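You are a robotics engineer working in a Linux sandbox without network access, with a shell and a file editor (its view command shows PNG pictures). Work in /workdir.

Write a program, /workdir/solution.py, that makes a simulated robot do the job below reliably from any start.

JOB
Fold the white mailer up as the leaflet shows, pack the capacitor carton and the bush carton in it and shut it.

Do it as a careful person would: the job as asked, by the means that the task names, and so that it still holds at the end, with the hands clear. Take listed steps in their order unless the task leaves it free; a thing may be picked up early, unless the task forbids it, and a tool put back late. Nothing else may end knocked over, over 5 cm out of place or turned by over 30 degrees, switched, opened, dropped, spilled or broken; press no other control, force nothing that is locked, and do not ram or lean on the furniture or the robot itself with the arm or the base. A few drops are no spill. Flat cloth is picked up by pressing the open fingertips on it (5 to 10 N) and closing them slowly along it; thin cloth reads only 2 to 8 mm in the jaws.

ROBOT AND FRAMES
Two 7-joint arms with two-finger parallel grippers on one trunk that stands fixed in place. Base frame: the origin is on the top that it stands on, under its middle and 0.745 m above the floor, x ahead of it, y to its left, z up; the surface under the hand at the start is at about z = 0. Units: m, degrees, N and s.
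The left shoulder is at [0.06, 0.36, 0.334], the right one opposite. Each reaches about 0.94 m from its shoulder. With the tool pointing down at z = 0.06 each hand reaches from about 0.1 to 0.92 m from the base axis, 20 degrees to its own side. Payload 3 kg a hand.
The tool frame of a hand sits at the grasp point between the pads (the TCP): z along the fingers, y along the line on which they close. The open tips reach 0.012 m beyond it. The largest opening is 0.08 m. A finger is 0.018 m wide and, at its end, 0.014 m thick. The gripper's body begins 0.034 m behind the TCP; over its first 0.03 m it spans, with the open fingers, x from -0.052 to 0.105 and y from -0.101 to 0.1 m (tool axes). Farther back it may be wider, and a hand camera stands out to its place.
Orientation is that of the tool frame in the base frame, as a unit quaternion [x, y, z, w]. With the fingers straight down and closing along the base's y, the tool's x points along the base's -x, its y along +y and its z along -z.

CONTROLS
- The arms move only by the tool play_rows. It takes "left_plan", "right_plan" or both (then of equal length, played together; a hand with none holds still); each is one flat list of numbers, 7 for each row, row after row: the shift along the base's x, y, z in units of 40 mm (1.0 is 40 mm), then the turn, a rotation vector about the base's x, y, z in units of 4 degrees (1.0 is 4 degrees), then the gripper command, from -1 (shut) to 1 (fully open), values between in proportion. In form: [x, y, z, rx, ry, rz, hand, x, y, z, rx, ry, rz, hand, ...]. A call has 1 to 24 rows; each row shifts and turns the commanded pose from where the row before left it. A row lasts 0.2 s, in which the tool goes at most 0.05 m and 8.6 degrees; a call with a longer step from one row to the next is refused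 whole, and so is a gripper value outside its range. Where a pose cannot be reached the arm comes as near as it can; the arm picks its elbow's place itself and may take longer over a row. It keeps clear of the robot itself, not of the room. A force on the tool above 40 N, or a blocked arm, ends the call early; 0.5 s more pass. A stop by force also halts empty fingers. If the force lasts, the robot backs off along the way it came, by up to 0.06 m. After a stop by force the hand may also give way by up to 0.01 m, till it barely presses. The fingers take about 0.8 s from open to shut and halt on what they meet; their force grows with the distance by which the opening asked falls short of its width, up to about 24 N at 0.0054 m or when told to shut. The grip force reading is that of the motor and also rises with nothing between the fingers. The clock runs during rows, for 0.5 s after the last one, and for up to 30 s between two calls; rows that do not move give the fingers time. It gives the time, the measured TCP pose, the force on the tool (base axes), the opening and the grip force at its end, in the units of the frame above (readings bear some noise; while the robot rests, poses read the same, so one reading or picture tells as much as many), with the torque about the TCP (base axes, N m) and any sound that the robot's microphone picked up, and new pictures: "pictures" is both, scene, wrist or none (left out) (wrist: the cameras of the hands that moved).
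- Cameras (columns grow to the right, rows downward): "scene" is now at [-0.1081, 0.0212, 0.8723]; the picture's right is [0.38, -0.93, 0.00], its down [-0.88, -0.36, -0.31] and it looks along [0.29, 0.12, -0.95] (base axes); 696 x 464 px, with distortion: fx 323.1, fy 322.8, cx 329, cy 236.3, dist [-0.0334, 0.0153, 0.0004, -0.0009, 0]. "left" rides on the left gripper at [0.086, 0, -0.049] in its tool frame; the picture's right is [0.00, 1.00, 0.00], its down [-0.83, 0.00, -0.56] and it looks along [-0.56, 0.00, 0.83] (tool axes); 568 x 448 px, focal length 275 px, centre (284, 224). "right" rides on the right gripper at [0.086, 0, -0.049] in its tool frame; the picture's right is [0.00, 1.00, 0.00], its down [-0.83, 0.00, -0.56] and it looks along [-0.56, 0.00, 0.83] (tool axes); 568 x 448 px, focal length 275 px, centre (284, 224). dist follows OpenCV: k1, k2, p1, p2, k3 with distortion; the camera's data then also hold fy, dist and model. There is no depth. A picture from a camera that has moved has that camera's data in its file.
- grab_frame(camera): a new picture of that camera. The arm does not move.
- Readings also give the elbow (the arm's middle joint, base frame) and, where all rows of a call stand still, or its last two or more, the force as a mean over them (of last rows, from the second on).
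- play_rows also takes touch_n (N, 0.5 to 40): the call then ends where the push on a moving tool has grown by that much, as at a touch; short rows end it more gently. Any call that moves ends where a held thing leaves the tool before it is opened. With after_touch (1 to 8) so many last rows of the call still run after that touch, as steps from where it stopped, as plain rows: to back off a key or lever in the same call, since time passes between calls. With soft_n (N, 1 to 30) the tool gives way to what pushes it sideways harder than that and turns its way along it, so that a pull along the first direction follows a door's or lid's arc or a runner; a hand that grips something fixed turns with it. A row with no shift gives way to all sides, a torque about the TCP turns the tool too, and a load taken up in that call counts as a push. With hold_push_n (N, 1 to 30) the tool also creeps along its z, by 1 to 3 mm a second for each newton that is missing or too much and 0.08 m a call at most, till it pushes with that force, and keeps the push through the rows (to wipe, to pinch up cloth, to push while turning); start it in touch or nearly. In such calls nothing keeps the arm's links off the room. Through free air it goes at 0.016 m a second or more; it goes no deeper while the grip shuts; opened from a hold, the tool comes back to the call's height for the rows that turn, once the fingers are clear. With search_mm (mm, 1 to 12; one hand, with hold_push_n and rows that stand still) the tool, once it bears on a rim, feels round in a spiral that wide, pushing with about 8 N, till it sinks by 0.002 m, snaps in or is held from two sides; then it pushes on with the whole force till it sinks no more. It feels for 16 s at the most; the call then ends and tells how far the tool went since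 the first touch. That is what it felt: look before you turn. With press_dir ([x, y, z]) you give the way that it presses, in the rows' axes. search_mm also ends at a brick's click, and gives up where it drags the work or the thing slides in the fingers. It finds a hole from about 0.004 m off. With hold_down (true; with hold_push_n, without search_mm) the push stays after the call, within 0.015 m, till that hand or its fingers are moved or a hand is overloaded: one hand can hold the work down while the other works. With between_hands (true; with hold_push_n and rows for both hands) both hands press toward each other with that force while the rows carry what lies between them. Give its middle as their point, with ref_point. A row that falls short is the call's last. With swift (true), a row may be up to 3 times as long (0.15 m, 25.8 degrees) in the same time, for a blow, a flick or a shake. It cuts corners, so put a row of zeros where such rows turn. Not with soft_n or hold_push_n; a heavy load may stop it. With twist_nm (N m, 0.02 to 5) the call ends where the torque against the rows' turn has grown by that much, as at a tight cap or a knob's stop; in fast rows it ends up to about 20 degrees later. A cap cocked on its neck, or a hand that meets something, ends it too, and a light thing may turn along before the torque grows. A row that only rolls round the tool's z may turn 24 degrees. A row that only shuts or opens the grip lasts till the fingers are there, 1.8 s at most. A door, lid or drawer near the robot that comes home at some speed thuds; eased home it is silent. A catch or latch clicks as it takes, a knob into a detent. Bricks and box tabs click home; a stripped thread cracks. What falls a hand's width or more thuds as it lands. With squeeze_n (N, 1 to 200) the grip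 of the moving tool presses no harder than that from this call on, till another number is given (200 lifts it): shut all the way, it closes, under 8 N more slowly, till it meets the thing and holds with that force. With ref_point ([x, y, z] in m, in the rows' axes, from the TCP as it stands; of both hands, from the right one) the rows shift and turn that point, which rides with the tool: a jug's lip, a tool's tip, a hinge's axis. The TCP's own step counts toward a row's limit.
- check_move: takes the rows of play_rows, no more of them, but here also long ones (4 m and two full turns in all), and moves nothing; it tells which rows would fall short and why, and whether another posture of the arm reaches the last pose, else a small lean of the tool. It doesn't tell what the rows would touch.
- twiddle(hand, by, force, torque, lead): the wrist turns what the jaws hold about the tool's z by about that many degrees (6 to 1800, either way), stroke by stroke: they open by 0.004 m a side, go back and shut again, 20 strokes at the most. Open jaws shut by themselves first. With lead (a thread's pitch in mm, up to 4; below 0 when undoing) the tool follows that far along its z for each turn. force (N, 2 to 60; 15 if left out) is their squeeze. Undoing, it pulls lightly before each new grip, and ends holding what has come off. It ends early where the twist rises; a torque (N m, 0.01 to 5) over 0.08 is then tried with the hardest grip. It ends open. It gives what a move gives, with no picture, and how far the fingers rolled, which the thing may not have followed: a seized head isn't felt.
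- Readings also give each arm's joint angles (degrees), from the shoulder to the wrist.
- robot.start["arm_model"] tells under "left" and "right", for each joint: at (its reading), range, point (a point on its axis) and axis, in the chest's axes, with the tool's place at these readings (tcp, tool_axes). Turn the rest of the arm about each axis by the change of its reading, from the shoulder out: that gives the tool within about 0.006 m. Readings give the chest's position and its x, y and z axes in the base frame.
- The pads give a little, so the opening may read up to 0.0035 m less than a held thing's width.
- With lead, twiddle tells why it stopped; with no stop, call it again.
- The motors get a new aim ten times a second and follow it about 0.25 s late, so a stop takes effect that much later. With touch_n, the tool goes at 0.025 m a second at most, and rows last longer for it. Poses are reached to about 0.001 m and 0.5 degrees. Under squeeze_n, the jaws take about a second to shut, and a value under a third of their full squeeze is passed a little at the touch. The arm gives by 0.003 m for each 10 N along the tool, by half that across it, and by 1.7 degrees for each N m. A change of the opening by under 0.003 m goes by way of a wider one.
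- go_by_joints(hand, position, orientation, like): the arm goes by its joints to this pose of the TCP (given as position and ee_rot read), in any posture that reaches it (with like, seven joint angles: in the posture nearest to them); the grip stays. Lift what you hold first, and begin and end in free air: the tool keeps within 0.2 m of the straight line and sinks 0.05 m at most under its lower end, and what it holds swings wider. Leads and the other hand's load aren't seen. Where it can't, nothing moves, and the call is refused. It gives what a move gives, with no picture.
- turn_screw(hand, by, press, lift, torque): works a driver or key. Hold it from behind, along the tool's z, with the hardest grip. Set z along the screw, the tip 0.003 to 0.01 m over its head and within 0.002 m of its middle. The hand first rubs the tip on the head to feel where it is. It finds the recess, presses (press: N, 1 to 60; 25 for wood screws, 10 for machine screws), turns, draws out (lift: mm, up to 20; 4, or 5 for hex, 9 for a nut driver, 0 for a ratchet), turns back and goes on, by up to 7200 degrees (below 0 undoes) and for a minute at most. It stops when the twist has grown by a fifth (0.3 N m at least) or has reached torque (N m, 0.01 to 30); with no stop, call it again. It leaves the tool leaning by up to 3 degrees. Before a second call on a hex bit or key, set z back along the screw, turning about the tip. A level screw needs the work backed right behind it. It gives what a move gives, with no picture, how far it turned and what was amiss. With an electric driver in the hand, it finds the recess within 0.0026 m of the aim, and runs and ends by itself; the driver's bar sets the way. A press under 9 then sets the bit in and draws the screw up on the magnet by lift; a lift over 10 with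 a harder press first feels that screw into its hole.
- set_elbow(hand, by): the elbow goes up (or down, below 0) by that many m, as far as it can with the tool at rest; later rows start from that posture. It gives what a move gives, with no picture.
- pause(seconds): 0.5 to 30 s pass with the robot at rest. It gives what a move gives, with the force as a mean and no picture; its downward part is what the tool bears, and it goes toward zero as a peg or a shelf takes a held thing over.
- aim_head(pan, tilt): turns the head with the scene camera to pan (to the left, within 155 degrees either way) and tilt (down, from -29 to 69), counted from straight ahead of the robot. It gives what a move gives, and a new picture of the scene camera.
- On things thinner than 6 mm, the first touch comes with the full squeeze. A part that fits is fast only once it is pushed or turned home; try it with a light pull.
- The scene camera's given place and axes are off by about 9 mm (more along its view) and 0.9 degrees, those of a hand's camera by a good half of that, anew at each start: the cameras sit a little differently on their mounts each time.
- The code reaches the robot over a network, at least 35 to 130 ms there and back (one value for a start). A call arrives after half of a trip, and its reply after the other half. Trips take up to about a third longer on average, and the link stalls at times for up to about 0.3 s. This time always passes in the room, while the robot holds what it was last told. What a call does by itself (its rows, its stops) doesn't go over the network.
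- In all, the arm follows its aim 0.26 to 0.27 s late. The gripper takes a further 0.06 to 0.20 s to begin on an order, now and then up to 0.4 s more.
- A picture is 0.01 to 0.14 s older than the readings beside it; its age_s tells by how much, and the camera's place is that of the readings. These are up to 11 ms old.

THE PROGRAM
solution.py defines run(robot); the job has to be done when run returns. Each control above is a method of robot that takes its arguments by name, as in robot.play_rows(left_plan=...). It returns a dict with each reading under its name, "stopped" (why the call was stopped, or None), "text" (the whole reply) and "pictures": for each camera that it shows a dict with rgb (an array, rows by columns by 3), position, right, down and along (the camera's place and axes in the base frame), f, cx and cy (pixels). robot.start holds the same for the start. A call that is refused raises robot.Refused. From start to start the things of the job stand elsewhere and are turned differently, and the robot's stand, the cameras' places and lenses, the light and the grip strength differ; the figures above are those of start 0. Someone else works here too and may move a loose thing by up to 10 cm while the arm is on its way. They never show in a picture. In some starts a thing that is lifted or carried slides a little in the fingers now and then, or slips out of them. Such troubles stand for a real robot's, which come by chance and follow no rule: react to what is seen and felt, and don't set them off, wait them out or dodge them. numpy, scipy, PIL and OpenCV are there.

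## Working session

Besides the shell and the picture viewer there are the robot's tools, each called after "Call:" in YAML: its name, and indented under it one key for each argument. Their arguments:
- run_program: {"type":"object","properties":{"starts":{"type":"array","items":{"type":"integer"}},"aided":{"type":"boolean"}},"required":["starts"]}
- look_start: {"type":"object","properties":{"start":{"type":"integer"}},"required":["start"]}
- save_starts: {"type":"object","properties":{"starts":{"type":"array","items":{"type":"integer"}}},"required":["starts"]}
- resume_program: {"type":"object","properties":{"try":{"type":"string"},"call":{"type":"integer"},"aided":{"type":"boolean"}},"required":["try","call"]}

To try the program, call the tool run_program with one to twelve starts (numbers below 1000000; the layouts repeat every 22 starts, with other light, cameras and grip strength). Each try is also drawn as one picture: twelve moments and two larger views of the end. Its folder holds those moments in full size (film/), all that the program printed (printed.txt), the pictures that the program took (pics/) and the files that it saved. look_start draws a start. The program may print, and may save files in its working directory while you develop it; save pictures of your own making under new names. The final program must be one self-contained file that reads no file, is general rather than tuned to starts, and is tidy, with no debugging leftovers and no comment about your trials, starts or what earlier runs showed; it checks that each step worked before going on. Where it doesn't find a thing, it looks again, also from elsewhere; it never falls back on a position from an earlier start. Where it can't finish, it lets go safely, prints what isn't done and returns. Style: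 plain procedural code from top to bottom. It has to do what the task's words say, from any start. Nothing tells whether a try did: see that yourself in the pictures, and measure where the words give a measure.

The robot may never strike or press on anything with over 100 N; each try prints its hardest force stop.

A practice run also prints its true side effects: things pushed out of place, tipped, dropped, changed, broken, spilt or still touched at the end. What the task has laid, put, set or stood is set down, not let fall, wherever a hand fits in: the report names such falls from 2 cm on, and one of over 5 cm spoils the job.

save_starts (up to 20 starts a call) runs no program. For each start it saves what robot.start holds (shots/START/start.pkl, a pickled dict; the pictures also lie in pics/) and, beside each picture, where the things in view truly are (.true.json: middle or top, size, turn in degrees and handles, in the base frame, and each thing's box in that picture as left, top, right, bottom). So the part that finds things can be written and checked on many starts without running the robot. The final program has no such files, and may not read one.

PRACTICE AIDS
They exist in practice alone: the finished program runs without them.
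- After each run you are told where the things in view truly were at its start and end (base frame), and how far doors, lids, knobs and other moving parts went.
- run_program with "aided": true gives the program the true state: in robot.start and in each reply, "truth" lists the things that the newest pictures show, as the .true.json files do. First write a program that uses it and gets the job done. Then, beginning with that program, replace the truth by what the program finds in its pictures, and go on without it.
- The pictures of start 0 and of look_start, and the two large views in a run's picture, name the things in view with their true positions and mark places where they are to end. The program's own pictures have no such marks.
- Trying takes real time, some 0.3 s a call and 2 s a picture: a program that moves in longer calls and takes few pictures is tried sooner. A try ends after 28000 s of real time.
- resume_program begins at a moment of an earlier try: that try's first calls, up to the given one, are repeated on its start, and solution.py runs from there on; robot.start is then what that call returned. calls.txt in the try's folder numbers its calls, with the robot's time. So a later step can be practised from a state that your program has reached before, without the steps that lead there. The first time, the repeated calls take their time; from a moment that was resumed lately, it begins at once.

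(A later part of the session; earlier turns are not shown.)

Call:
run_program:
  starts: [0]
  aided: true

```text
start 0: the program ran to its end; ended at 17 s after 17 calls; force stops 0; side effects: none; picture: runs/004_start0/film.png
truly, at the start (base frame, m): white mailer middle [0.19, -0.055, 0.002], turned 111.0 degrees; capacitor carton middle [0.035, 0.228, 0.009], turned -47.0 degrees; white mailer inside top [0.187, -0.057, 0.003], turned 111.0 degrees; bush carton middle [0.17, 0.215, 0.009], turned -129.0 degrees; mailer leaflet middle [0.495, -0.199, 0.133], turned -80.0 degrees; yellow t-shirt middle [0.311, 0.308, 0.032], its own corners (two of the hem, then the upper outer ends) [[0.29, 0.365, 0.001], [0.337, 0.315, 0.001], [0.301, 0.202, 0.004], [0.275, 0.28, 0.001]], the middle of its top edge [0.278, 0.293, 0.059], 18% lying open; switch base leaflet middle [0.579, 0.662, 0.468], turned -90.0 degrees; green shorts middle [0.601, 0.264, 0.031], its own corners (two of the hem, then the upper outer ends) [[0.638, 0.233, 0.001], [0.675, 0.33, 0.002], [0.484, 0.33, 0.002], [0.559, 0.211, 0.002]], the middle of its top edge [0.5, 0.178, 0.001], 22% lying open; white mailer left front ear middle [0.304, -0.127, 0.002], turned to -0.0 degrees (shut 90.0, open 0.0); white mailer front wall middle [0.267, -0.026, 0.002], turned to 0.0 degrees (shut 90.0, open 0.0); white mailer right front ear middle [0.227, 0.075, 0.002], turned to -0.0 degrees (shut 90.0, open 0.0); white mailer left outer wall middle [0.233, -0.165, 0.002], turned to -0.0 degrees (shut 90.0, open 0.0); white mailer left wall top middle [0.245, -0.196, 0.002], turned to 0.0 degrees (shut 90.0, open 0.0); white mailer left inner wall middle [0.256, -0.226, 0.002], turned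 to 0.0 degrees (shut 90.0, open 0.0)
truly, at the end (base frame, m): white mailer middle [0.19, -0.055, 0.002], turned 111.0 degrees; capacitor carton middle [0.035, 0.228, 0.009], turned -47.0 degrees; white mailer inside top [0.187, -0.057, 0.003], turned 111.0 degrees; bush carton middle [0.17, 0.215, 0.009], turned -129.0 degrees; mailer leaflet middle [0.495, -0.199, 0.133], turned -80.0 degrees; white mailer left front ear middle [0.304, -0.127, 0.002], turned to -0.0 degrees (shut 90.0, open 0.0); white mailer left wall top middle [0.245, -0.196, 0.002], turned to 0.0 degrees (shut 90.0, open 0.0); white mailer left outer wall middle [0.233, -0.165, 0.002], turned to -0.0 degrees (shut 90.0, open 0.0); white mailer left inner wall middle [0.256, -0.226, 0.002], turned to 0.0 degrees (shut 90.0, open 0.0); white mailer front wall middle [0.267, -0.026, 0.002], turned to 0.0 degrees (shut 90.0, open 0.0); white mailer left back ear middle [0.154, -0.185, 0.002], turned to 0.0 degrees (shut 90.0, open 0.0); white mailer right front ear middle [0.227, 0.075, 0.002], turned to -0.0 degrees (shut 90.0, open 0.0); yellow t-shirt middle [0.311, 0.308, 0.032], its own corners (two of the hem, then the upper outer ends) [[0.29, 0.365, 0.001], [0.337, 0.315, 0.001], [0.301, 0.202, 0.004], [0.275, 0.28, 0.001]], the middle of its top edge [0.278, 0.293, 0.059], 18% lying open; white mailer back wall middle [0.114, -0.085, 0.002], turned to -0.0 degrees (shut 90.0, open 0.0); white mailer right inner wall middle [0.125, 0.116, 0.002], turned to 0.0 degrees (shut 90.0, open 0.0); white mailer right wall top middle [0.136, 0.086, 0.002], turned to 0.0 degrees (shut 90.0, open 0.0)
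truly, parts that move: white mailer left front ear turns from 90 (shut) to 0 (open) degrees: -0 at the start, -0 to -0 on the way, -0 at the end; white mailer front wall turns from 90 (shut) to 0 (open) degrees: 0 at the start, 0 to 0 on the way, 0 at the end; white mailer right front ear turns from 90 (shut) to 0 (open) degrees: -0 at the start, -0 to -0 on the way, -0 at the end; white mailer left outer wall turns from 90 (shut) to 0 (open) degrees: -0 at the start, -0 to -0 on the way, -0 at the end; white mailer left wall top turns from 90 (shut) to 0 (open) degrees: 0 at the start, 0 to 0 on the way, 0 at the end; white mailer left inner wall turns from 90 (shut) to 0 (open) degrees: 0 at the start, 0 to 0 on the way, 0 at the end; white mailer back wall turns from 90 (shut) to 0 (open) degrees: -0 at the start, -0 to -0 on the way, -0 at the end; white mailer left back ear turns from 90 (shut) to 0 (open) degrees: 0 at the start, 0 to 0 on the way, 0 at the end
n': [90.0, 0.0]}
{'name': 'white mailer right outer wall', 'centre': [0.148, 0.055, 0.002], 'moves': 'turns', 'axis': [0.93, 0.36, 0.0], 'pivot': [0.159, 0.027, 0.002], 'now': -0.0, 'shut_open': [90.0, 0.0]}
{'name': 'white mailer left wall top', 'centre': [0.245, -0.196, 0.002], 'moves': 'turns', 'axis': [-0.93, -0.36, 0.0], 'pivot': [0.243, -0.193, 0.002], 'now': 0.0, 'shut_open': [90.0, 0.0]}
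{'name': 'white mailer right back ear', 'centre': [0.076, 0.017, 0.002], 'handles': [[0.074, 0.034, 0.002]], 'moves': 'turns', 'axis': [0.93, 0.36, 0.0], 'pivot': [0.083, -0.006, 0.002], 'now': 0.0, 'shut_open': [90.0, 0.0]}
{'name': 'white mailer right front ear', 'centre': [0.227, 0.075, 0.002], 'handles': [[0.217, 0.09, 0.002]], 'moves': 'turns', 'axis': [0.93, 0.36, 0.0], 'pivot': [0.237, 0.054, 0.002], 'now': -0.0, 'shut_open': [90.0, 0.0]}
{'name': 'mailer leaflet', 'centre': [0.495, -0.199, 0.133], 'size': [0.42, 0.193, 0.265], 'yaw': -80.0, 'tilt': 0, 'foot_top_z': [0.0, 0.265]}
{'name': 'white mailer lid', 'centre': [0.039, -0.113, 0.002], 'moves': 'turns', 'axis': [-0.36, 0.93, 0.0], 'pivot': [0.086, -0.095, 0.002], 'now': -0.0, 'shut_open': [90.0, 0.0]}
{'name': 'white mailer right wall top', 'centre': [0.136, 0.086, 0.002], 'moves': 'turns', 'axis': [0.93, 0.36, 0.0], 'pivot': [0.137, 0.082, 0.002], 'now': 0.0, 'shut_open': [90.0, 0.0]}
{'name': 'white mailer left lid wing', 'centre': [0.074, -0.205, 0.002], 'handles': [[0.071, -0.228, 0.002]], 'moves': 'turns', 'axis': [-0.93, -0.36, 0.0], 'pivot': [0.068, -0.185, 0.002], 'now': 0.0, 'shut_open': [90.0, 0.0]}
{'name': 'white mailer right lid wing', 'centre': [0.003, -0.022, 0.002], 'handles': [[-0.014, -0.006, 0.002]], 'moves': 'turns', 'axis': [0.93, 0.36, 0.0], 'pivot': [0.013, -0.041, 0.002], 'now': 0.0, 'shut_open': [90.0, 0.0]}
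{'name': 'white mailer left inner wall', 'centre': [0.256, -0.226, 0.002], 'handles': [[0.264, -0.246, 0.002]], 'moves': 'turns', 'axis': [-0.93, -0.36, 0.0], 'pivot': [0.246, -0.199, 0.002], 'now': 0.0, 'shut_open': [90.0, 0.0]}
{'name': 'white mailer tuck flap', 'centre': [-0.033, -0.141, 0.002], 'handles': [[-0.05, -0.147, 0.002]], 'moves': 'turns', 'axis': [-0.36, 0.93, 0.0], 'pivot': [-0.009, -0.132, 0.002], 'now': -0.0, 'shut_open': [90.0, 0.0]}
{'name': 'white mailer right inner wall', 'centre': [0.125, 0.116, 0.002], 'handles': [[0.117, 0.136, 0.002]], 'moves': 'turns', 'axis': [0.93, 0.36, 0.0], 'pivot': [0.135, 0.089, 0.002], 'now': 0.0, 'shut_open': [90.0, 0.0]}
```

```bash
cd /workdir && grep -v "^{'name" runs/004_start0/printed.txt | cut -c1-330; grep -E "back wall'|left back ear'" runs/004_start0/printed.txt | grep "^{"; ls runs/004_start0/pics; cat > dev/mont.py <<'EOF'
import sys, glob
from PIL import Image, ImageDraw
out=sys.argv[1]; cols=int(sys.argv[2]); sc=float(sys.argv[3]); fs=sys.argv[4:]
ims=[Image.open(f).convert('RGB') for f in fs]
ims=[im.resize((int(im.width*sc),int(im.height*sc)),Image.LANCZOS) for im in ims]
w=max(i.width for i in ims); h=max(i.height for i in ims)
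W=Image.new('RGB',(w*cols,h*((len(ims)+cols-1)//cols)))
for j,(im,f) in enumerate(zip(ims,fs)):
    ImageDraw.Draw(im).text((3,3),f.split('/')[-1],fill=(255,0,0))
    W.paste(im,((j%cols)*w,(j//cols)*h))
W.save(out)
EOF
python3 dev/mont.py pics/a.png 3 1 $(ls runs/004_start0/pics/*.png | grep -v 000_)
```

```text
every row is in reach
[ 0.19   -0.0736  0.2411] [ 0.1908 -0.0714  0.2422] [39.3, 12.6, 39.1, 117.5, -13.7, 87.1, -5.0]
['back wall', 'front wall', 'left outer wall', 'left back ear', 'left front ear', 'right outer wall', 'left wall top', 'right back ear', 'right front ear', 'lid', 'right wall top']
left hand would fall short: row 1 (row 1: the arm would meet the other arm; short by 0.018 m and 0.0 degrees; no clear posture reaches the last pose from here; it does with the tool turned by [0.0, 12.0, 8.0] degrees about the base axes)
[ 0.12   -0.1236  0.1611] [ 0.1305 -0.119   0.1727] [47.3, 26.8, 39.0, 111.7, -17.5, 83.0, 5.8]
['back wall', 'left back ear', 'lid', 'left lid wing', 'left outer wall', 'left wall top', 'right back ear', 'right lid wing', 'left inner wall', 'front wall', 'tuck flap', 'left front ear']
every row is in reach
[0.17   0.0164 0.1111] [0.1711 0.0181 0.1133] [37.0, 13.7, 37.7, 139.8, -17.3, 64.4, -1.0]
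['right outer wall', 'right wall top', 'right front ear', 'right back ear', 'front wall', 'right inner wall', 'back wall', 'right lid wing', 'lid', 'left outer wall', 'left front ear', 'left back ear']
every row is in reach
[ 0.24   -0.1636  0.1111] [ 0.2391 -0.1609  0.1083] [48.5, 41.8, 30.5, 96.0, -26.2, 83.9, 0.4]
['left outer wall', 'left wall top', 'left inner wall', 'left front ear', 'left back ear', 'front wall', 'back wall', 'left lid wing', 'lid', 'right outer wall', 'right front ear']
STOP stopped in row 19 (right hand): the arm was blocked; the commanded pose is now the measured one
time_s: 16.4
left_position: [0.2508, 0.149, 0.3506]
left_ee_rot: [0.71, 0.704, 0.002, 0.001]
left_ft_force: [0.3, 0.4, -0.2]
left_wrist_torque: [0.03, -0.01, -0.02]
left_width: 0.0797
left_finger_force: 0.1
left_joint angles: [33.7, -52.4, 12.3, 158.8, 9.9, 73.1, -52.1]
left_elbow: [-0.1174, 0.4571, 0.5898]
right_position: [0.3276, -0.1629, 0.2867]
right_ee_rot: [0.851, -0.525, 0.003, 0.001]
right_ft_force: [-0.3, -0.8, 0.3]
right_wrist_torque: [-0.04, 0.03, -0.02]
right_width: 0.0002
right_finger_force: 18.0
right_joint angles: [50.7, -37.5, -14.3, 159.8, -10.7, 57.2, -71.5]
right_elbow: [-0.005, -0.4732, 0.6308]
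right joints allow a turn about the tool's z of: [240.0, -180.0]
the right upper arm leant on something, up to 10 N
chest position: [-0.0, -0.0, 0.3341]
chest axes: [[1.0, 0.0, 0.0], [0.0, 1.0, 0.0], [0.0, 0.0, 1.0]]
head pan, tilt: [22.2, 71.7]
stops so far: 1
stopped in row 19 (right hand): the arm was blocked; the commanded pose is now the measured one
['left front ear', 'left wall top', 'left outer wall', 'left inner wall', 'front wall', 'left back ear', 'right front ear', 'back wall', 'right inner wall', 'right wall top']
['left front ear', 'left wall top', 'left outer wall', 'left inner wall', 'front wall', 'left back ear', 'right front ear', 'back wall', 'right inner wall', 'right wall top']
{'name': 'white mailer back wall', 'centre': [0.114, -0.085, 0.002], 'moves': 'turns', 'axis': [-0.36, 0.93, 0.0], 'pivot': [0.141, -0.074, 0.002], 'now': -0.0, 'shut_open': [90.0, 0.0]}
{'name': 'white mailer left back ear', 'centre': [0.154, -0.185, 0.002], 'handles': [[0.164, -0.2, 0.002]], 'moves': 'turns', 'axis': [-0.93, -0.36, 0.0], 'pivot': [0.144, -0.164, 0.002], 'now': 0.0, 'shut_open': [90.0, 0.0]}
000_left.json
000_left.png
000_right.json
000_right.png
000_scene.json
000_scene.png
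005_left.json
005_left.png
008_left.json
008_left.png
011_left.json
011_left.png
014_left.json
014_left.png
018_left.json
018_left.png
019_right.json
019_right.png
```

View /workdir/pics/a.png

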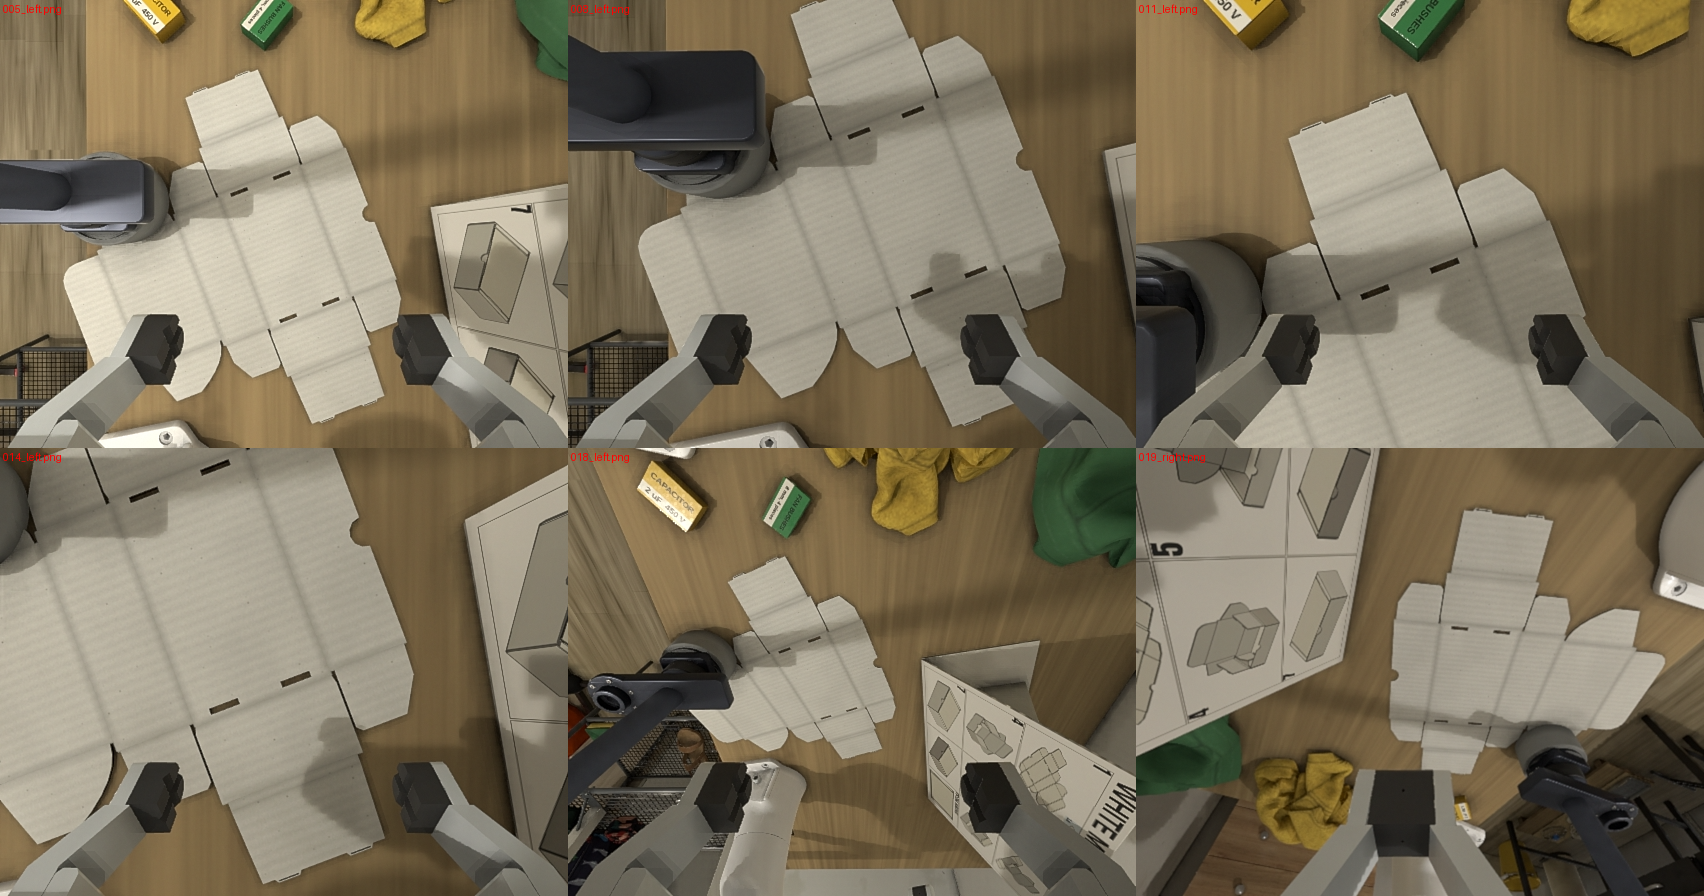

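```bash
cd /workdir && cat > dev/lib0.py <<'EOF'
import numpy as np, json, pickle, time
from scipy.spatial.transform import Rotation as Rot
from PIL import Image
np.set_printoptions(precision=4, suppress=True, linewidth=200)
S = {}
HANDS = ('left', 'right')
def unit(v):
    v = np.asarray(v, float); return v/np.linalg.norm(v)
def frame(z, x):
    z = unit(z); x = np.asarray(x, float); x = unit(x - z*(x@z)); return np.column_stack([x, np.cross(z, x), z])
def rot(axis, deg):
    return Rot.from_rotvec(unit(axis)*np.radians(deg)).as_matrix()
def begin(robot):
    S['robot'] = robot; S['r'] = robot.start; S['T'] = {}
    if 'left_position' not in S['r']: S['r'] = robot.pause(seconds=0.5)
    note(S['r'])
    S['g'] = {h: (S['r'][h+'_width']/0.04-1 if S['r'][h+'_finger_force'] < 2 else -1) for h in HANDS}
    S['c'] = {h: pose(h) for h in HANDS}
def note(r):
    for t in r.get('truth', []): S['T'][t['name'].replace('white mailer ', '')] = t
def angles(r=None):
    r = r or S['r']
    ab = lambda n: ''.join(w[0] for w in n.split()[2:]).upper()
    m = [t for t in r.get('truth', []) if t['name'] == 'white mailer']
    return ' '.join(sorted(f"{ab(t['name'])}={t['now']:.0f}" for t in r.get('truth', []) if 'moves' in t and abs(t['now']) > 0.5)) + (f" | {m[0]['centre']} yaw {m[0]['yaw']} tilt {m[0]['tilt']}" if m else '')
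def pose(h):
    r = S['r']; return np.array(r[h+'_position']), Rot.from_quat(r[h+'_ee_rot']).as_matrix()
def play(paths, **kw):
    """paths: hand -> list of (p, R, g), one a row."""
    n = max(len(v) for v in paths.values())
    paths = {h: list(v)+[v[-1]]*(n-len(v)) for h, v in paths.items()}
    for i in range(0, n, 24):
        plans = {}
        for h, v in paths.items():
            rows = []
            for p, R, g in v[i:i+24]:
                p0, R0 = S['c'][h]
                rows += list((p-p0)/0.04)+list(Rot.from_matrix(R@R0.T).as_rotvec(degrees=True)/4)+[np.clip(g, -1, 1)]
                S['c'][h] = (np.array(p, float), R); S['g'][h] = g
            plans[h+'_plan'] = [float(x) for x in rows]
        S['r'] = S['robot'].play_rows(**plans, **kw); note(S['r'])
        odd = [l for l in S['r']['text'].split('\n') if any(w in l for w in ('short', 'sound', 'leant', 'click', 'heard', 'stopped'))]
        if odd: print('   !!', odd)
        if S['r']['stopped']:
            for h in paths: S['c'][h] = pose(h)
            break
    return S['r']
def line(h, p, R=None, g=None, step=0.04, turn=7, n=1):
    p0, R0 = S['c'][h]
    if R is None: R = R0
    if g is None: g = S['g'][h]
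    d = np.asarray(p)-p0; rv = Rot.from_matrix(R@R0.T).as_rotvec()
    n = int(max(n, np.ceil(np.linalg.norm(d)/step), np.ceil(np.degrees(np.linalg.norm(rv))/turn)))
    return [(p0+d*k/n, Rot.from_rotvec(rv*k/n).as_matrix()@R0, g) for k in range(1, n+1)]
def goto(h, p, R=None, g=None, step=0.04, turn=7, n=1, rest=0, **kw):
    L = line(h, p, R, g, step, turn, n)
    return play({h: L+[L[-1]]*rest}, **kw)
def joints(h, p, R, like=None):
    kw = {} if like is None else {'like': [float(v) for v in like]}
    S['r'] = S['robot'].go_by_joints(hand=h, position=[float(v) for v in p], orientation=[float(v) for v in Rot.from_matrix(R).as_quat()], **kw)
    S['c'][h] = (np.array(p, float), R)
    if S['r']['stopped']: print('   !!', S['r']['stopped']); S['c'][h] = pose(h)
    return S['r']
def cam_pose(h, eye, along, down):
    along = unit(along); down = np.asarray(down, float); down = unit(down-along*(down@along))
    C = np.column_stack([np.cross(down, along), down, along])
    T = np.column_stack([[0,1,0], unit([-0.827,0,-0.5625]), unit([-0.5625,0,0.827])])
    R = C@T.T
    return np.asarray(eye)-R@np.array([0.086,0,-0.049]), R
def grab(h):
    r = S['robot'].grab_frame(camera=h); note(r); return r
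def show(h, tag=''):
    r = S['r']
    print(tag, h[0], np.array(r[h+'_position']), 'err', np.round((pose(h)[0]-S['c'][h][0])*1000, 1), 'F', r[h+'_ft_force'], 'M', r[h+'_wrist_torque'], 'w', r[h+'_width'], angles())
EOF
cat dev/lib0.py > solution.py; cat >> solution.py <<'EOF'
def run(robot):
    begin(robot)
    goto('right', [0.33,0.0,0.25], g=-1)
    P = np.array([0.27,0.0,0.12])
    goto('right', P)
    p, R = cam_pose('left', [0.33,0.30,0.2], [-0.2,-1,-0.2], [0,0,1.])
    print(p, R)
    p, R = cam_pose('left', [0.30,0.24,0.27], [-0.1,-1,-0.65], [0,0,1.])
    print(p, R)
    goto('left', p+[0.05,0.05,0.05], R)
    goto('left', p, R, rest=2)
    print(S['r']['text'])
    for a in (0, 90, -90, -180):
        goto('right', P, rot([0,0,1], a/2+ (0 if a>-100 else -45))@frame([0,0,-1],[-1,0,0]))
        goto('right', P, rot([0,0,1], a)@frame([0,0,-1],[-1,0,0]), rest=2)
        show('right'); print(S['r']['right_ee_rot'], S['r']['right_joint angles'])
        grab('left')
EOF
```

```text
(no output)
```

Call:
run_program:
  starts: [0]

```text
start 0: the program ran to its end; ended at 26 s after 16 calls; force stops 0; side effects: none; picture: runs/005_start0/film.png
truly, at the start (base frame, m): white mailer middle [0.19, -0.055, 0.002], turned 111.0 degrees; capacitor carton middle [0.035, 0.228, 0.009], turned -47.0 degrees; white mailer inside top [0.187, -0.057, 0.003], turned 111.0 degrees; bush carton middle [0.17, 0.215, 0.009], turned -129.0 degrees; mailer leaflet middle [0.495, -0.199, 0.133], turned -80.0 degrees; yellow t-shirt middle [0.311, 0.308, 0.032], its own corners (two of the hem, then the upper outer ends) [[0.29, 0.365, 0.001], [0.337, 0.315, 0.001], [0.301, 0.202, 0.004], [0.275, 0.28, 0.001]], the middle of its top edge [0.278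, 0.293, 0.059], 18% lying open; switch base leaflet middle [0.579, 0.662, 0.468], turned -90.0 degrees; green shorts middle [0.601, 0.264, 0.031], its own corners (two of the hem, then the upper outer ends) [[0.638, 0.233, 0.001], [0.675, 0.33, 0.002], [0.484, 0.33, 0.002], [0.559, 0.211, 0.002]], the middle of its top edge [0.5, 0.178, 0.001], 22% lying open; white mailer left front ear middle [0.304, -0.127, 0.002], turned to -0.0 degrees (shut 90.0, open 0.0); white mailer front wall middle [0.267, -0.026, 0.002], turned to 0.0 degrees (shut 90.0, open 0.0); white mailer right front ear middle [0.227, 0.075, 0.002], turned to -0.0 degrees (shut 90.0, open 0.0); white mailer left outer wall middle [0.233, -0.165, 0.002], turned to -0.0 degrees (shut 90.0, open 0.0); white mailer left wall top middle [0.245, -0.196, 0.002], turned to 0.0 degrees (shut 90.0, open 0.0); white mailer left inner wall middle [0.256, -0.226, 0.002], turned to 0.0 degrees (shut 90.0, open 0.0)
truly, at the end (base frame, m): white mailer middle [0.19, -0.055, 0.002], turned 111.0 degrees; capacitor carton middle [0.035, 0.228, 0.009], turned -47.0 degrees; white mailer inside top [0.187, -0.057, 0.003], turned 111.0 degrees; bush carton middle [0.17, 0.215, 0.009], turned -129.0 degrees; white mailer front wall middle [0.267, -0.026, 0.002], turned to 0.0 degrees (shut 90.0, open 0.0); white mailer right front ear middle [0.227, 0.075, 0.002], turned to -0.0 degrees (shut 90.0, open 0.0); white mailer left front ear middle [0.304, -0.127, 0.002], turned to -0.0 degrees (shut 90.0, open 0.0); white mailer right outer wall middle [0.148, 0.055, 0.002], turned to -0.0 degrees (shut 90.0, open 0.0); white mailer right wall top middle [0.136, 0.086, 0.002], turned to 0.0 degrees (shut 90.0, open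 0.0); white mailer left outer wall middle [0.233, -0.165, 0.002], turned to -0.0 degrees (shut 90.0, open 0.0); white mailer back wall middle [0.114, -0.085, 0.002], turned to -0.0 degrees (shut 90.0, open 0.0); white mailer right inner wall middle [0.125, 0.116, 0.002], turned to 0.0 degrees (shut 90.0, open 0.0); white mailer right back ear middle [0.076, 0.017, 0.002], turned to 0.0 degrees (shut 90.0, open 0.0); white mailer left wall top middle [0.245, -0.196, 0.002], turned to 0.0 degrees (shut 90.0, open 0.0); white mailer left back ear middle [0.154, -0.185, 0.002], turned to 0.0 degrees (shut 90.0, open 0.0); white mailer left inner wall middle [0.256, -0.226, 0.002], turned to 0.0 degrees (shut 90.0, open 0.0)
truly, parts that move: white mailer left front ear turns from 90 (shut) to 0 (open) degrees: -0 at the start, -0 to -0 on the way, -0 at the end; white mailer front wall turns from 90 (shut) to 0 (open) degrees: 0 at the start, 0 to 0 on the way, 0 at the end; white mailer right front ear turns from 90 (shut) to 0 (open) degrees: -0 at the start, -0 to -0 on the way, -0 at the end; white mailer left outer wall turns from 90 (shut) to 0 (open) degrees: -0 at the start, -0 to -0 on the way, -0 at the end; white mailer left wall top turns from 90 (shut) to 0 (open) degrees: 0 at the start, 0 to 0 on the way, 0 at the end; white mailer left inner wall turns from 90 (shut) to 0 (open) degrees: 0 at the start, 0 to 0 on the way, 0 at the end; white mailer right outer wall turns from 90 (shut) to 0 (open) degrees: -0 at the start, -0 to -0 on the way, -0 at the end; white mailer right wall top turns from 90 (shut) to 0 (open) degrees: 0 at the start, 0 to 0 on the way, 0 at the end
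[0.3113 0.2063 0.2256] [[ 0.1394  0.9806 -0.1379]
 [ 0.6972 -0.1961 -0.6895]
 [-0.7032 -0.     -0.711 ]]
[0.2902 0.1422 0.2583] [[ 0.0917  0.995  -0.0387]
 [ 0.9167 -0.0995 -0.3869]
 [-0.3889  0.     -0.9213]]
time_s: 7.8
left_position: [0.2917, 0.1414, 0.2592]
left_ee_rot: [0.728, 0.657, -0.147, 0.131]
left_ft_force: [0.4, -0.9, 0.0]
left_mean force: [-0.3, -0.23, -0.26]
left_wrist_torque: [0.01, -0.02, 0.0]
left_width: 0.0797
left_finger_force: 0.1
left_joint angles: [47.0, -44.5, -12.7, 173.0, 16.4, 40.0, -70.5]
left_elbow: [-0.0381, 0.4916, 0.615]
right_position: [0.2718, -0.0012, 0.1212]
right_ee_rot: [0.0, 1.0, 0.0, 0.0]
right_ft_force: [-0.2, 0.3, 0.4]
right_mean force: [-0.4, -0.12, -0.43]
right_wrist_torque: [0.01, -0.01, 0.01]
right_width: 0.0
right_finger_force: 18.6
right_joint angles: [41.8, 2.9, 17.2, 153.4, -2.1, 23.9, 60.9]
right_elbow: [0.1132, -0.2793, 0.6458]
left joints allow a turn about the tool's z of: [190.0, -220.0]
chest position: [-0.0, -0.0, 0.3341]
chest axes: [[1.0, 0.0, 0.0], [0.0, 1.0, 0.0], [0.0, 0.0, 1.0]]
head pan, tilt: [22.2, 71.7]
 r [ 0.2718 -0.0012  0.1212] err [ 1.8 -1.2  1.2] F [0.2, -0.7, 0.1] M [-0.03, -0.01, 0.01] w 0.0 
[0.0, 1.0, 0.0, 0.0] [41.8, 2.9, 17.2, 153.4, -2.1, 23.9, 60.9]
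 r [ 0.2695 -0.      0.1205] err [-0.5 -0.   0.5] F [0.8, -0.7, -0.5] M [-0.01, -0.03, 0.01] w 0.0 
[-0.706, 0.708, 0.0, 0.0] [37.0, 3.1, 22.2, 153.4, -3.0, 23.8, -28.0]
 r [ 0.2693 -0.0002  0.1189] err [-0.7 -0.2 -1.1] F [-0.1, -0.7, -0.3] M [0.02, -0.04, -0.01] w 0.0 
[0.707, 0.707, 0.0, 0.0] [149.1, 37.9, -81.1, 148.3, 61.2, 43.8, 107.6]
   !! ["right hand out of reach, approached as far as the arm can: row 4 (row 4: the arm would meet the robot's body; short by 0.0 m and 6.0 degrees)"]
   !! ["right hand out of reach, approached as far as the arm can: row 1 (row 1: the arm would meet the robot's body; short by 0.001 m and 6.0 degrees)"]
 r [ 0.2696 -0.0003  0.1194] err [-0.4 -0.3 -0.6] F [0.1, 0.1, 0.4] M [-0.03, 0.0, 0.0] w 0.0 
[0.803, 0.596, 0.0, 0.0] [151.5, 53.2, -83.9, 147.0, 72.3, 56.6, 118.7]
```

```bash
cd /workdir && python3 dev/mont.py pics/a.png 3 1 $(ls runs/005_start0/pics/*.png | grep -v 000_ | head -3)
```

```text
(no output)
```

View /workdir/pics/a.png

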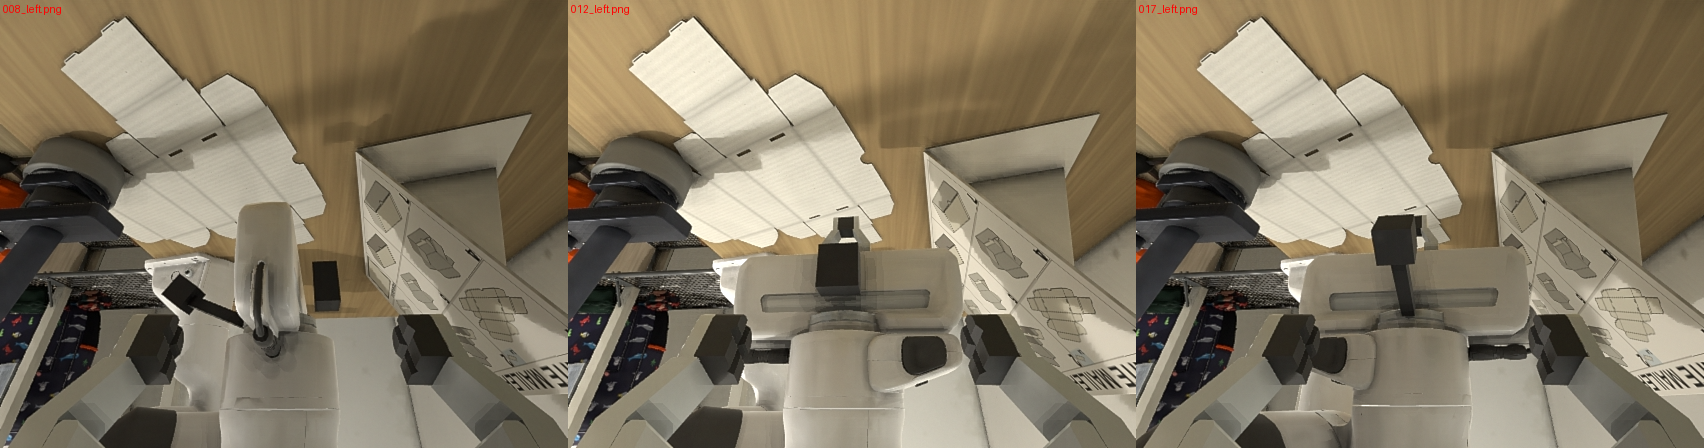

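```bash
cd /workdir && cat dev/lib0.py > solution.py; cat >> solution.py <<'EOF'
def run(robot):
    begin(robot)
    goto('right', [0.33,0.0,0.25], g=-1)
    P = np.array([0.29,0.0,0.15])
    D = frame([0,0,-1],[-1,0,0])
    goto('right', P)
    p, R = cam_pose('left', [0.30,0.21,0.24], [0,-1,-0.5], [0,0,1.])
    goto('left', p+[0.05,0.05,0.05], R)
    goto('left', p, R, rest=2)
    for a in (0, 90):
        goto('right', P, rot([1,0,0], 30)@rot([0,0,1], a)@D, rest=4)
        show('right'); print(S['r']['right_ee_rot'], S['r']['right_joint angles'])
        grab('left')
    goto('left', [0.4,0.3,0.3], D)
    goto('right', [0.3,-0.03,0.15], D)
    Q = np.array([0.335,0.11,0.0])
    for ax, a in (([0,1,0],0), ([0,1,0],-15), ([0,1,0],-30), ([0,1,0],-45), ([0,1,0],15), ([0,1,0],30), ([0,1,0],45), ([0,1,0],55),([0,1,0],65), ([1,0,0],10), ([1,0,0],20), ([1,0,0],30), ([1,0,0],-20), ([1,0,0],-30)):
        R = rot(ax, a)@D
        goto('right', Q+[0,0,0.08], R)
        goto('right', Q+[0,0,0.0], R, step=0.004, touch_n=3)
        show('right', str((ax,a)))
        goto('right', Q+[0,0,0.08], R)
EOF
```

```text
(no output)
```

Call:
run_program:
  starts: [0]
  aided: true

```text
start 0: the program ran to its end; ended at 115 s after 52 calls; force stops 1, the hardest at 40 N; side effects: none; picture: runs/006_start0/film.png
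truly, at the start (base frame, m): white mailer middle [0.19, -0.055, 0.002], turned 111.0 degrees; capacitor carton middle [0.035, 0.228, 0.009], turned -47.0 degrees; white mailer inside top [0.187, -0.057, 0.003], turned 111.0 degrees; bush carton middle [0.17, 0.215, 0.009], turned -129.0 degrees; mailer leaflet middle [0.495, -0.199, 0.133], turned -80.0 degrees; yellow t-shirt middle [0.311, 0.308, 0.032], its own corners (two of the hem, then the upper outer ends) [[0.29, 0.365, 0.001], [0.337, 0.315, 0.001], [0.301, 0.202, 0.004], [0.275, 0.28, 0.001]], the middle of its top edge [0.278, 0.293, 0.059], 18% lying open; switch base leaflet middle [0.579, 0.662, 0.468], turned -90.0 degrees; green shorts middle [0.601, 0.264, 0.031], its own corners (two of the hem, then the upper outer ends) [[0.638, 0.233, 0.001], [0.675, 0.33, 0.002], [0.484, 0.33, 0.002], [0.559, 0.211, 0.002]], the middle of its top edge [0.5, 0.178, 0.001], 22% lying open; white mailer left front ear middle [0.304, -0.127, 0.002], turned to -0.0 degrees (shut 90.0, open 0.0); white mailer front wall middle [0.267, -0.026, 0.002], turned to 0.0 degrees (shut 90.0, open 0.0); white mailer right front ear middle [0.227, 0.075, 0.002], turned to -0.0 degrees (shut 90.0, open 0.0); white mailer left outer wall middle [0.233, -0.165, 0.002], turned to -0.0 degrees (shut 90.0, open 0.0); white mailer left wall top middle [0.245, -0.196, 0.002], turned to 0.0 degrees (shut 90.0, open 0.0); white mailer left inner wall middle [0.256, -0.226, 0.002], turned to 0.0 degrees (shut 90.0, open 0.0)
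truly, at the end (base frame, m): white mailer middle [0.19, -0.055, 0.002], turned 111.0 degrees; capacitor carton middle [0.035, 0.228, 0.009], turned -47.0 degrees; white mailer inside top [0.187, -0.057, 0.003], turned 111.0 degrees; bush carton middle [0.17, 0.215, 0.009], turned -129.0 degrees; white mailer right front ear middle [0.227, 0.075, 0.002], turned to -0.0 degrees (shut 90.0, open 0.0); white mailer front wall middle [0.267, -0.026, 0.002], turned to 0.0 degrees (shut 90.0, open 0.0); yellow t-shirt middle [0.311, 0.308, 0.032], its own corners (two of the hem, then the upper outer ends) [[0.29, 0.365, 0.001], [0.337, 0.315, 0.001], [0.301, 0.202, 0.004], [0.275, 0.28, 0.001]], the middle of its top edge [0.278, 0.293, 0.059], 18% lying open; white mailer right outer wall middle [0.148, 0.055, 0.002], turned to -0.0 degrees (shut 90.0, open 0.0); white mailer right wall top middle [0.136, 0.086, 0.002], turned to 0.0 degrees (shut 90.0, open 0.0); white mailer right inner wall middle [0.125, 0.116, 0.002], turned to 0.0 degrees (shut 90.0, open 0.0); white mailer left front ear middle [0.304, -0.127, 0.002], turned to -0.0 degrees (shut 90.0, open 0.0); white mailer right back ear middle [0.076, 0.017, 0.002], turned to 0.0 degrees (shut 90.0, open 0.0); white mailer left outer wall middle [0.233, -0.165, 0.002], turned to -0.0 degrees (shut 90.0, open 0.0); white mailer back wall middle [0.114, -0.085, 0.002], turned to -0.0 degrees (shut 90.0, open 0.0); green shorts middle [0.601, 0.264, 0.031], its own corners (two of the hem, then the upper outer ends) [[0.638, 0.233, 0.001], [0.675, 0.33, 0.002], [0.484, 0.33, 0.002], [0.559, 0.211, 0.002]], the middle of its top edge [0.5, 0.178, 0.001], 22% lying open; white mailer left wall top middle [0.245, -0.196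, 0.002], turned to 0.0 degrees (shut 90.0, open 0.0)
truly, parts that move: white mailer left front ear turns from 90 (shut) to 0 (open) degrees: -0 at the start, -0 to -0 on the way, -0 at the end; white mailer front wall turns from 90 (shut) to 0 (open) degrees: 0 at the start, 0 to 0 on the way, 0 at the end; white mailer right front ear turns from 90 (shut) to 0 (open) degrees: -0 at the start, -0 to -0 on the way, -0 at the end; white mailer left outer wall turns from 90 (shut) to 0 (open) degrees: -0 at the start, -0 to -0 on the way, -0 at the end; white mailer left wall top turns from 90 (shut) to 0 (open) degrees: 0 at the start, 0 to 0 on the way, 0 at the end; white mailer left inner wall turns from 90 (shut) to 0 (open) degrees: 0 at the start, 0 to 0 on the way, 0 at the end; white mailer right outer wall turns from 90 (shut) to 0 (open) degrees: -0 at the start, -0 to -0 on the way, -0 at the end; white mailer right wall top turns from 90 (shut) to 0 (open) degrees: 0 at the start, 0 to 0 on the way, 0 at the end
after the stop); the commanded pose is now the measured one']
([0, 1, 0], -15) r [0.3356 0.1086 0.0143] err [0. 0. 0.] F [-0.1, -1.1, 1.8] M [0.0, 0.04, 0.02] w 0.0004  | [0.19, -0.055, 0.002] yaw 111.0 tilt 0
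   !! ["stopped in row 18 (right hand): the force on the tool changed by as much as was asked; the commanded pose now lies on the row's line, as far along as the tool got"]
([0, 1, 0], -30) r [0.3336 0.1101 0.0153] err [0. 0. 0.] F [0.4, -0.4, 1.4] M [-0.01, 0.0, -0.01] w 0.0  | [0.19, -0.055, 0.002] yaw 111.0 tilt 0
   !! ["right hand out of reach, approached as far as the arm can: row 9 (row 9: the arm would meet the robot's body; short by 0.003 m and 0.0 degrees)"]
([0, 1, 0], -45) r [0.3361 0.1097 0.0471] err [ 1.1 -0.3 47.1] F [-0.1, -0.2, -0.1] M [0.02, -0.06, 0.01] w 0.0  | [0.19, -0.055, 0.002] yaw 111.0 tilt 0
([0, 1, 0], 15) r [0.3354 0.1098 0.0476] err [ 0.4 -0.2 47.6] F [-0.5, -0.7, -0.3] M [0.03, 0.02, -0.01] w 0.0  | [0.19, -0.055, 0.002] yaw 111.0 tilt 0
([0, 1, 0], 30) r [0.3348 0.1101 0.0475] err [-0.2  0.1 47.5] F [-0.4, 0.3, -0.5] M [-0.01, 0.0, 0.02] w 0.0  | [0.19, -0.055, 0.002] yaw 111.0 tilt 0
([0, 1, 0], 45) r [0.3363 0.1106 0.0476] err [ 1.3  0.6 47.6] F [1.0, -0.4, 0.5] M [0.0, 0.0, -0.02] w 0.0  | [0.19, -0.055, 0.002] yaw 111.0 tilt 0
([0, 1, 0], 55) r [0.3353 0.1107 0.0475] err [ 0.3  0.7 47.5] F [0.4, 0.0, -0.1] M [-0.02, 0.02, 0.03] w 0.0  | [0.19, -0.055, 0.002] yaw 111.0 tilt 0
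([0, 1, 0], 65) r [0.3353 0.1102 0.0473] err [ 0.3  0.2 47.3] F [-0.5, -0.6, 0.1] M [0.0, -0.01, 0.03] w 0.0  | [0.19, -0.055, 0.002] yaw 111.0 tilt 0
([1, 0, 0], 10) r [0.3369 0.1093 0.0476] err [ 1.9 -0.7 47.6] F [-0.3, 0.2, -0.3] M [0.03, 0.02, -0.01] w 0.0  | [0.19, -0.055, 0.002] yaw 111.0 tilt 0
([1, 0, 0], 20) r [0.3354 0.1099 0.0478] err [ 0.4 -0.1 47.8] F [-0.5, 0.2, -0.1] M [0.0, -0.01, 0.0] w 0.0  | [0.19, -0.055, 0.002] yaw 111.0 tilt 0
([1, 0, 0], 30) r [0.3357 0.1102 0.0474] err [ 0.7  0.2 47.4] F [-1.1, -0.5, 0.3] M [0.0, -0.02, 0.02] w 0.0  | [0.19, -0.055, 0.002] yaw 111.0 tilt 0
([1, 0, 0], -20) r [0.336  0.1097 0.0472] err [ 1.  -0.3 47.2] F [-0.7, 0.2, 0.7] M [-0.01, 0.02, 0.04] w 0.0  | [0.19, -0.055, 0.002] yaw 111.0 tilt 0
   !! ['right hand out of reach, approached as far as the arm can: row 2 (row 2: the arm would meet the other arm; short by 0.001 m and 5.0 degrees)']
([1, 0, 0], -30) r [0.3356 0.1087 0.0489] err [ 0.6 -1.3 48.9] F [0.2, -0.2, -0.4] M [0.02, -0.04, 0.0] w 0.0  | [0.19, -0.055, 0.002] yaw 111.0 tilt 0
```

```bash
cd /workdir && head -12 runs/006_start0/printed.txt | cut -c1-420; python3 dev/mont.py pics/a.png 2 1.5 $(ls runs/006_start0/pics/*.png | grep -v 000_ | head -3)
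```

```text
 r [0.2898 0.0002 0.15  ] err [-0.2  0.2  0. ] F [0.9, -0.4, -0.1] M [0.02, -0.01, 0.0] w 0.0  | [0.19, -0.055, 0.002] yaw 111.0 tilt 0
[-0.001, 0.966, 0.257, 0.0] [48.7, -1.2, 13.9, 154.1, 89.6, 13.6, -23.9]
 r [0.2896 0.0007 0.1498] err [-0.4  0.7 -0.2] F [0.1, -0.6, 0.8] M [-0.01, -0.01, 0.0] w 0.0  | [0.19, -0.055, 0.002] yaw 111.0 tilt 0
[0.683, -0.683, -0.184, -0.183] [47.7, -1.1, 14.8, 153.9, 90.6, 13.7, -114.7]
   !! ["stopped in row 19 (right hand): the force on the tool changed by as much as was asked; the commanded pose now lies on the row's line, as far along as the tool got"]
([0, 1, 0], 0) r [0.3351 0.1109 0.0123] err [0. 0. 0.] F [0.1, -0.4, 0.2] M [-0.04, 0.02, 0.0] w 0.0  | [0.19, -0.055, 0.002] yaw 111.0 tilt 0
   !! ['stopped in row 18 (right hand): the force on the tool passed its limit at 40 N (the readings are from after the stop); the commanded pose is now the measured one']
([0, 1, 0], -15) r [0.3356 0.1086 0.0143] err [0. 0. 0.] F [-0.1, -1.1, 1.8] M [0.0, 0.04, 0.02] w 0.0004  | [0.19, -0.055, 0.002] yaw 111.0 tilt 0
   !! ["stopped in row 18 (right hand): the force on the tool changed by as much as was asked; the commanded pose now lies on the row's line, as far along as the tool got"]
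([0, 1, 0], -30) r [0.3336 0.1101 0.0153] err [0. 0. 0.] F [0.4, -0.4, 1.4] M [-0.01, 0.0, -0.01] w 0.0  | [0.19, -0.055, 0.002] yaw 111.0 tilt 0
   !! ["right hand out of reach, approached as far as the arm can: row 9 (row 9: the arm would meet the robot's body; short by 0.003 m and 0.0 degrees)"]
([0, 1, 0], -45) r [0.3361 0.1097 0.0471] err [ 1.1 -0.3 47.1] F [-0.1, -0.2, -0.1] M [0.02, -0.06, 0.01] w 0.0  | [0.19, -0.055, 0.002] yaw 111.0 tilt 0
```

View /workdir/pics/a.png

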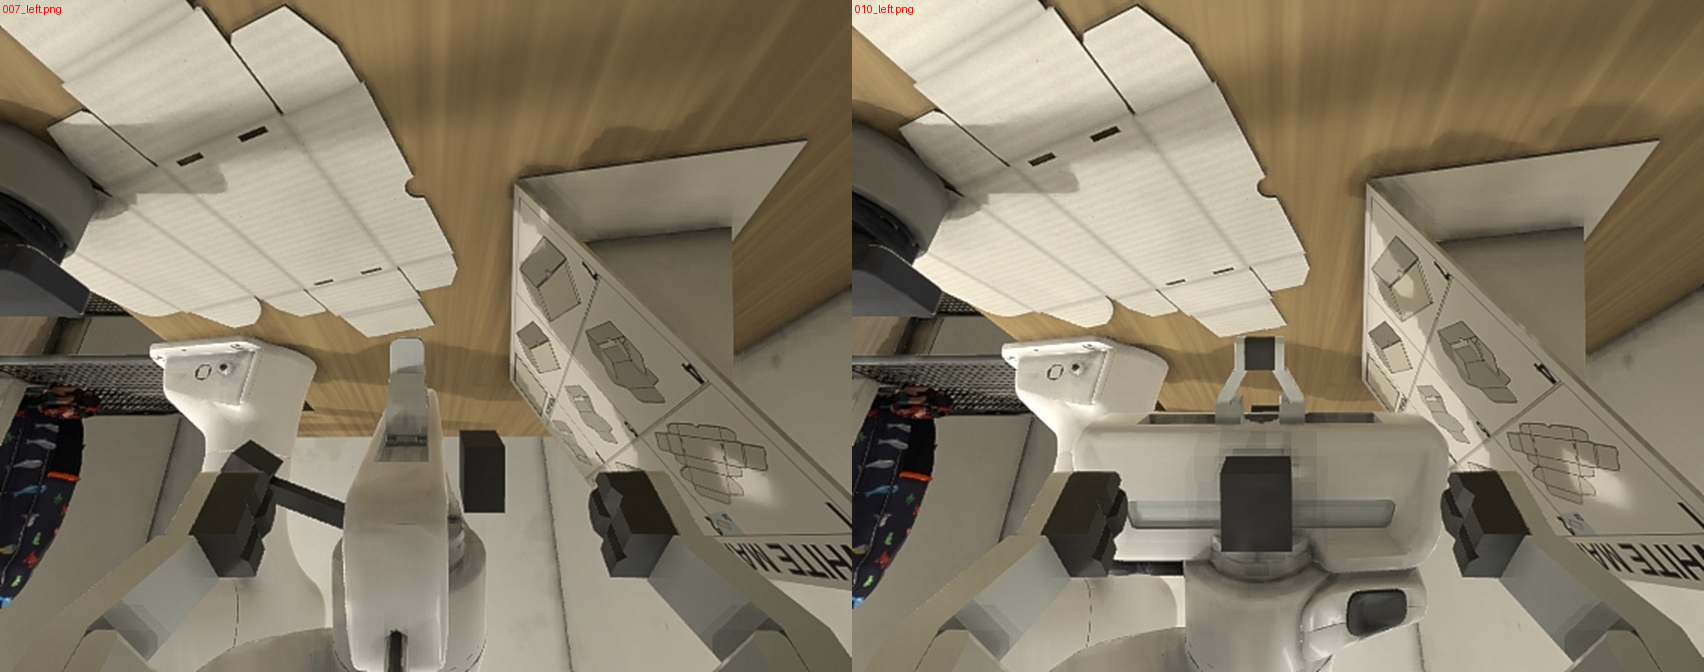

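```bash
cd /workdir && cat > dev/vis.py <<'EOF'
import numpy as np, json, cv2
from PIL import Image
from scipy.spatial.transform import Rotation as Rot
def load(f):
    c=json.load(open(f.replace('.png','.json'))); c={k:(np.array(v) if isinstance(v,list) else v) for k,v in c.items()}
    c['rgb']=np.array(Image.open(f).convert('RGB')); return c
def project(c,P):
    d=P-c['position']; z=d@c['along']; x=d@c['right']/z; y=d@c['down']/z
    if 'dist' in c:
        k1,k2,p1,p2,k3=c['dist']; r=x*x+y*y; s=1+k1*r+k2*r*r+k3*r**3
        x,y=x*s+2*p1*x*y+p2*(r+2*x*x), y*s+p1*(r+2*y*y)+2*p2*x*y
    return np.stack([np.where(z>0,c['cx']+c['f']*x,-99), c['cy']+c.get('fy',c['f'])*y],-1)
def rect(c,o,ex,ey,xr,yr,res,grid=0.01,off=0.5):
    xs=np.arange(xr[0],xr[1],res); ys=np.arange(yr[1],yr[0],-res)
    P=np.asarray(o)+xs[None,:,None]*np.asarray(ex)+ys[:,None,None]*np.asarray(ey)
    uv=(project(c,P)-off).astype(np.float32)
    im=cv2.remap(c['rgb'],uv[...,0],uv[...,1],cv2.INTER_CUBIC)
    if grid:
        ov=im.copy()
        for k in range(int(np.ceil(xr[0]/grid)),int(xr[1]/grid)+1):
            X=int(round((k*grid-xr[0])/res)); cv2.line(ov,(X,0),(X,len(ys)),(0,90,255),1)
            if k%2==0: cv2.putText(im,f'{k*grid*1000:.0f}',(X+1,12),0,0.4,(255,0,0)); cv2.putText(ov,f'{k*grid*1000:.0f}',(X+1,12),0,0.4,(255,0,0))
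        for k in range(int(np.ceil(yr[0]/grid)),int(yr[1]/grid)+1):
            Y=int(round((yr[1]-k*grid)/res)); cv2.line(ov,(0,Y),(len(xs),Y),(0,90,255),1)
            if k%2==0: cv2.putText(im,f'{k*grid*1000:.0f}',(1,Y-1),0,0.4,(255,0,0)); cv2.putText(ov,f'{k*grid*1000:.0f}',(1,Y-1),0,0.4,(255,0,0))
        im=cv2.addWeighted(im,0.72,ov,0.28,0)
    return im
EOF
python3 - <<'EOF'
import sys; sys.path.insert(0,'/workdir/dev')
from vis import *
c=load('/workdir/runs/006_start0/pics/007_left.png'); R=Rot.from_quat([-0.001, 0.966, 0.257, 0.0]).as_matrix()
a=rect(c,[0.2898,0.0002,0.15],R[:,0],-R[:,2],(-0.07,0.12),(-0.025,0.13),0.00025)
c=load('/workdir/runs/006_start0/pics/010_left.png'); R=Rot.from_quat([0.683, -0.683, -0.184, -0.183]).as_matrix()
b=rect(c,np.array([0.2896,0.0007,0.1498])-0.009*R[:,0],R[:,1],-R[:,2],(-0.11,0.11),(-0.025,0.13),0.00025)
Image.fromarray(np.hstack([a,b])).save('/workdir/pics/a.png')
y=np.radians(111.2); u=[np.cos(y),np.sin(y),0]; v=[-np.sin(y),np.cos(y),0]
c=load('/workdir/runs/004_start0/pics/008_left.png')
Image.fromarray(rect(c,[0.19,-0.055,0.003],u,v,(-0.23,0.23),(-0.13,0.28),0.00033)).save('/workdir/pics/b.png')
EOF
```

```text
(no output)
```

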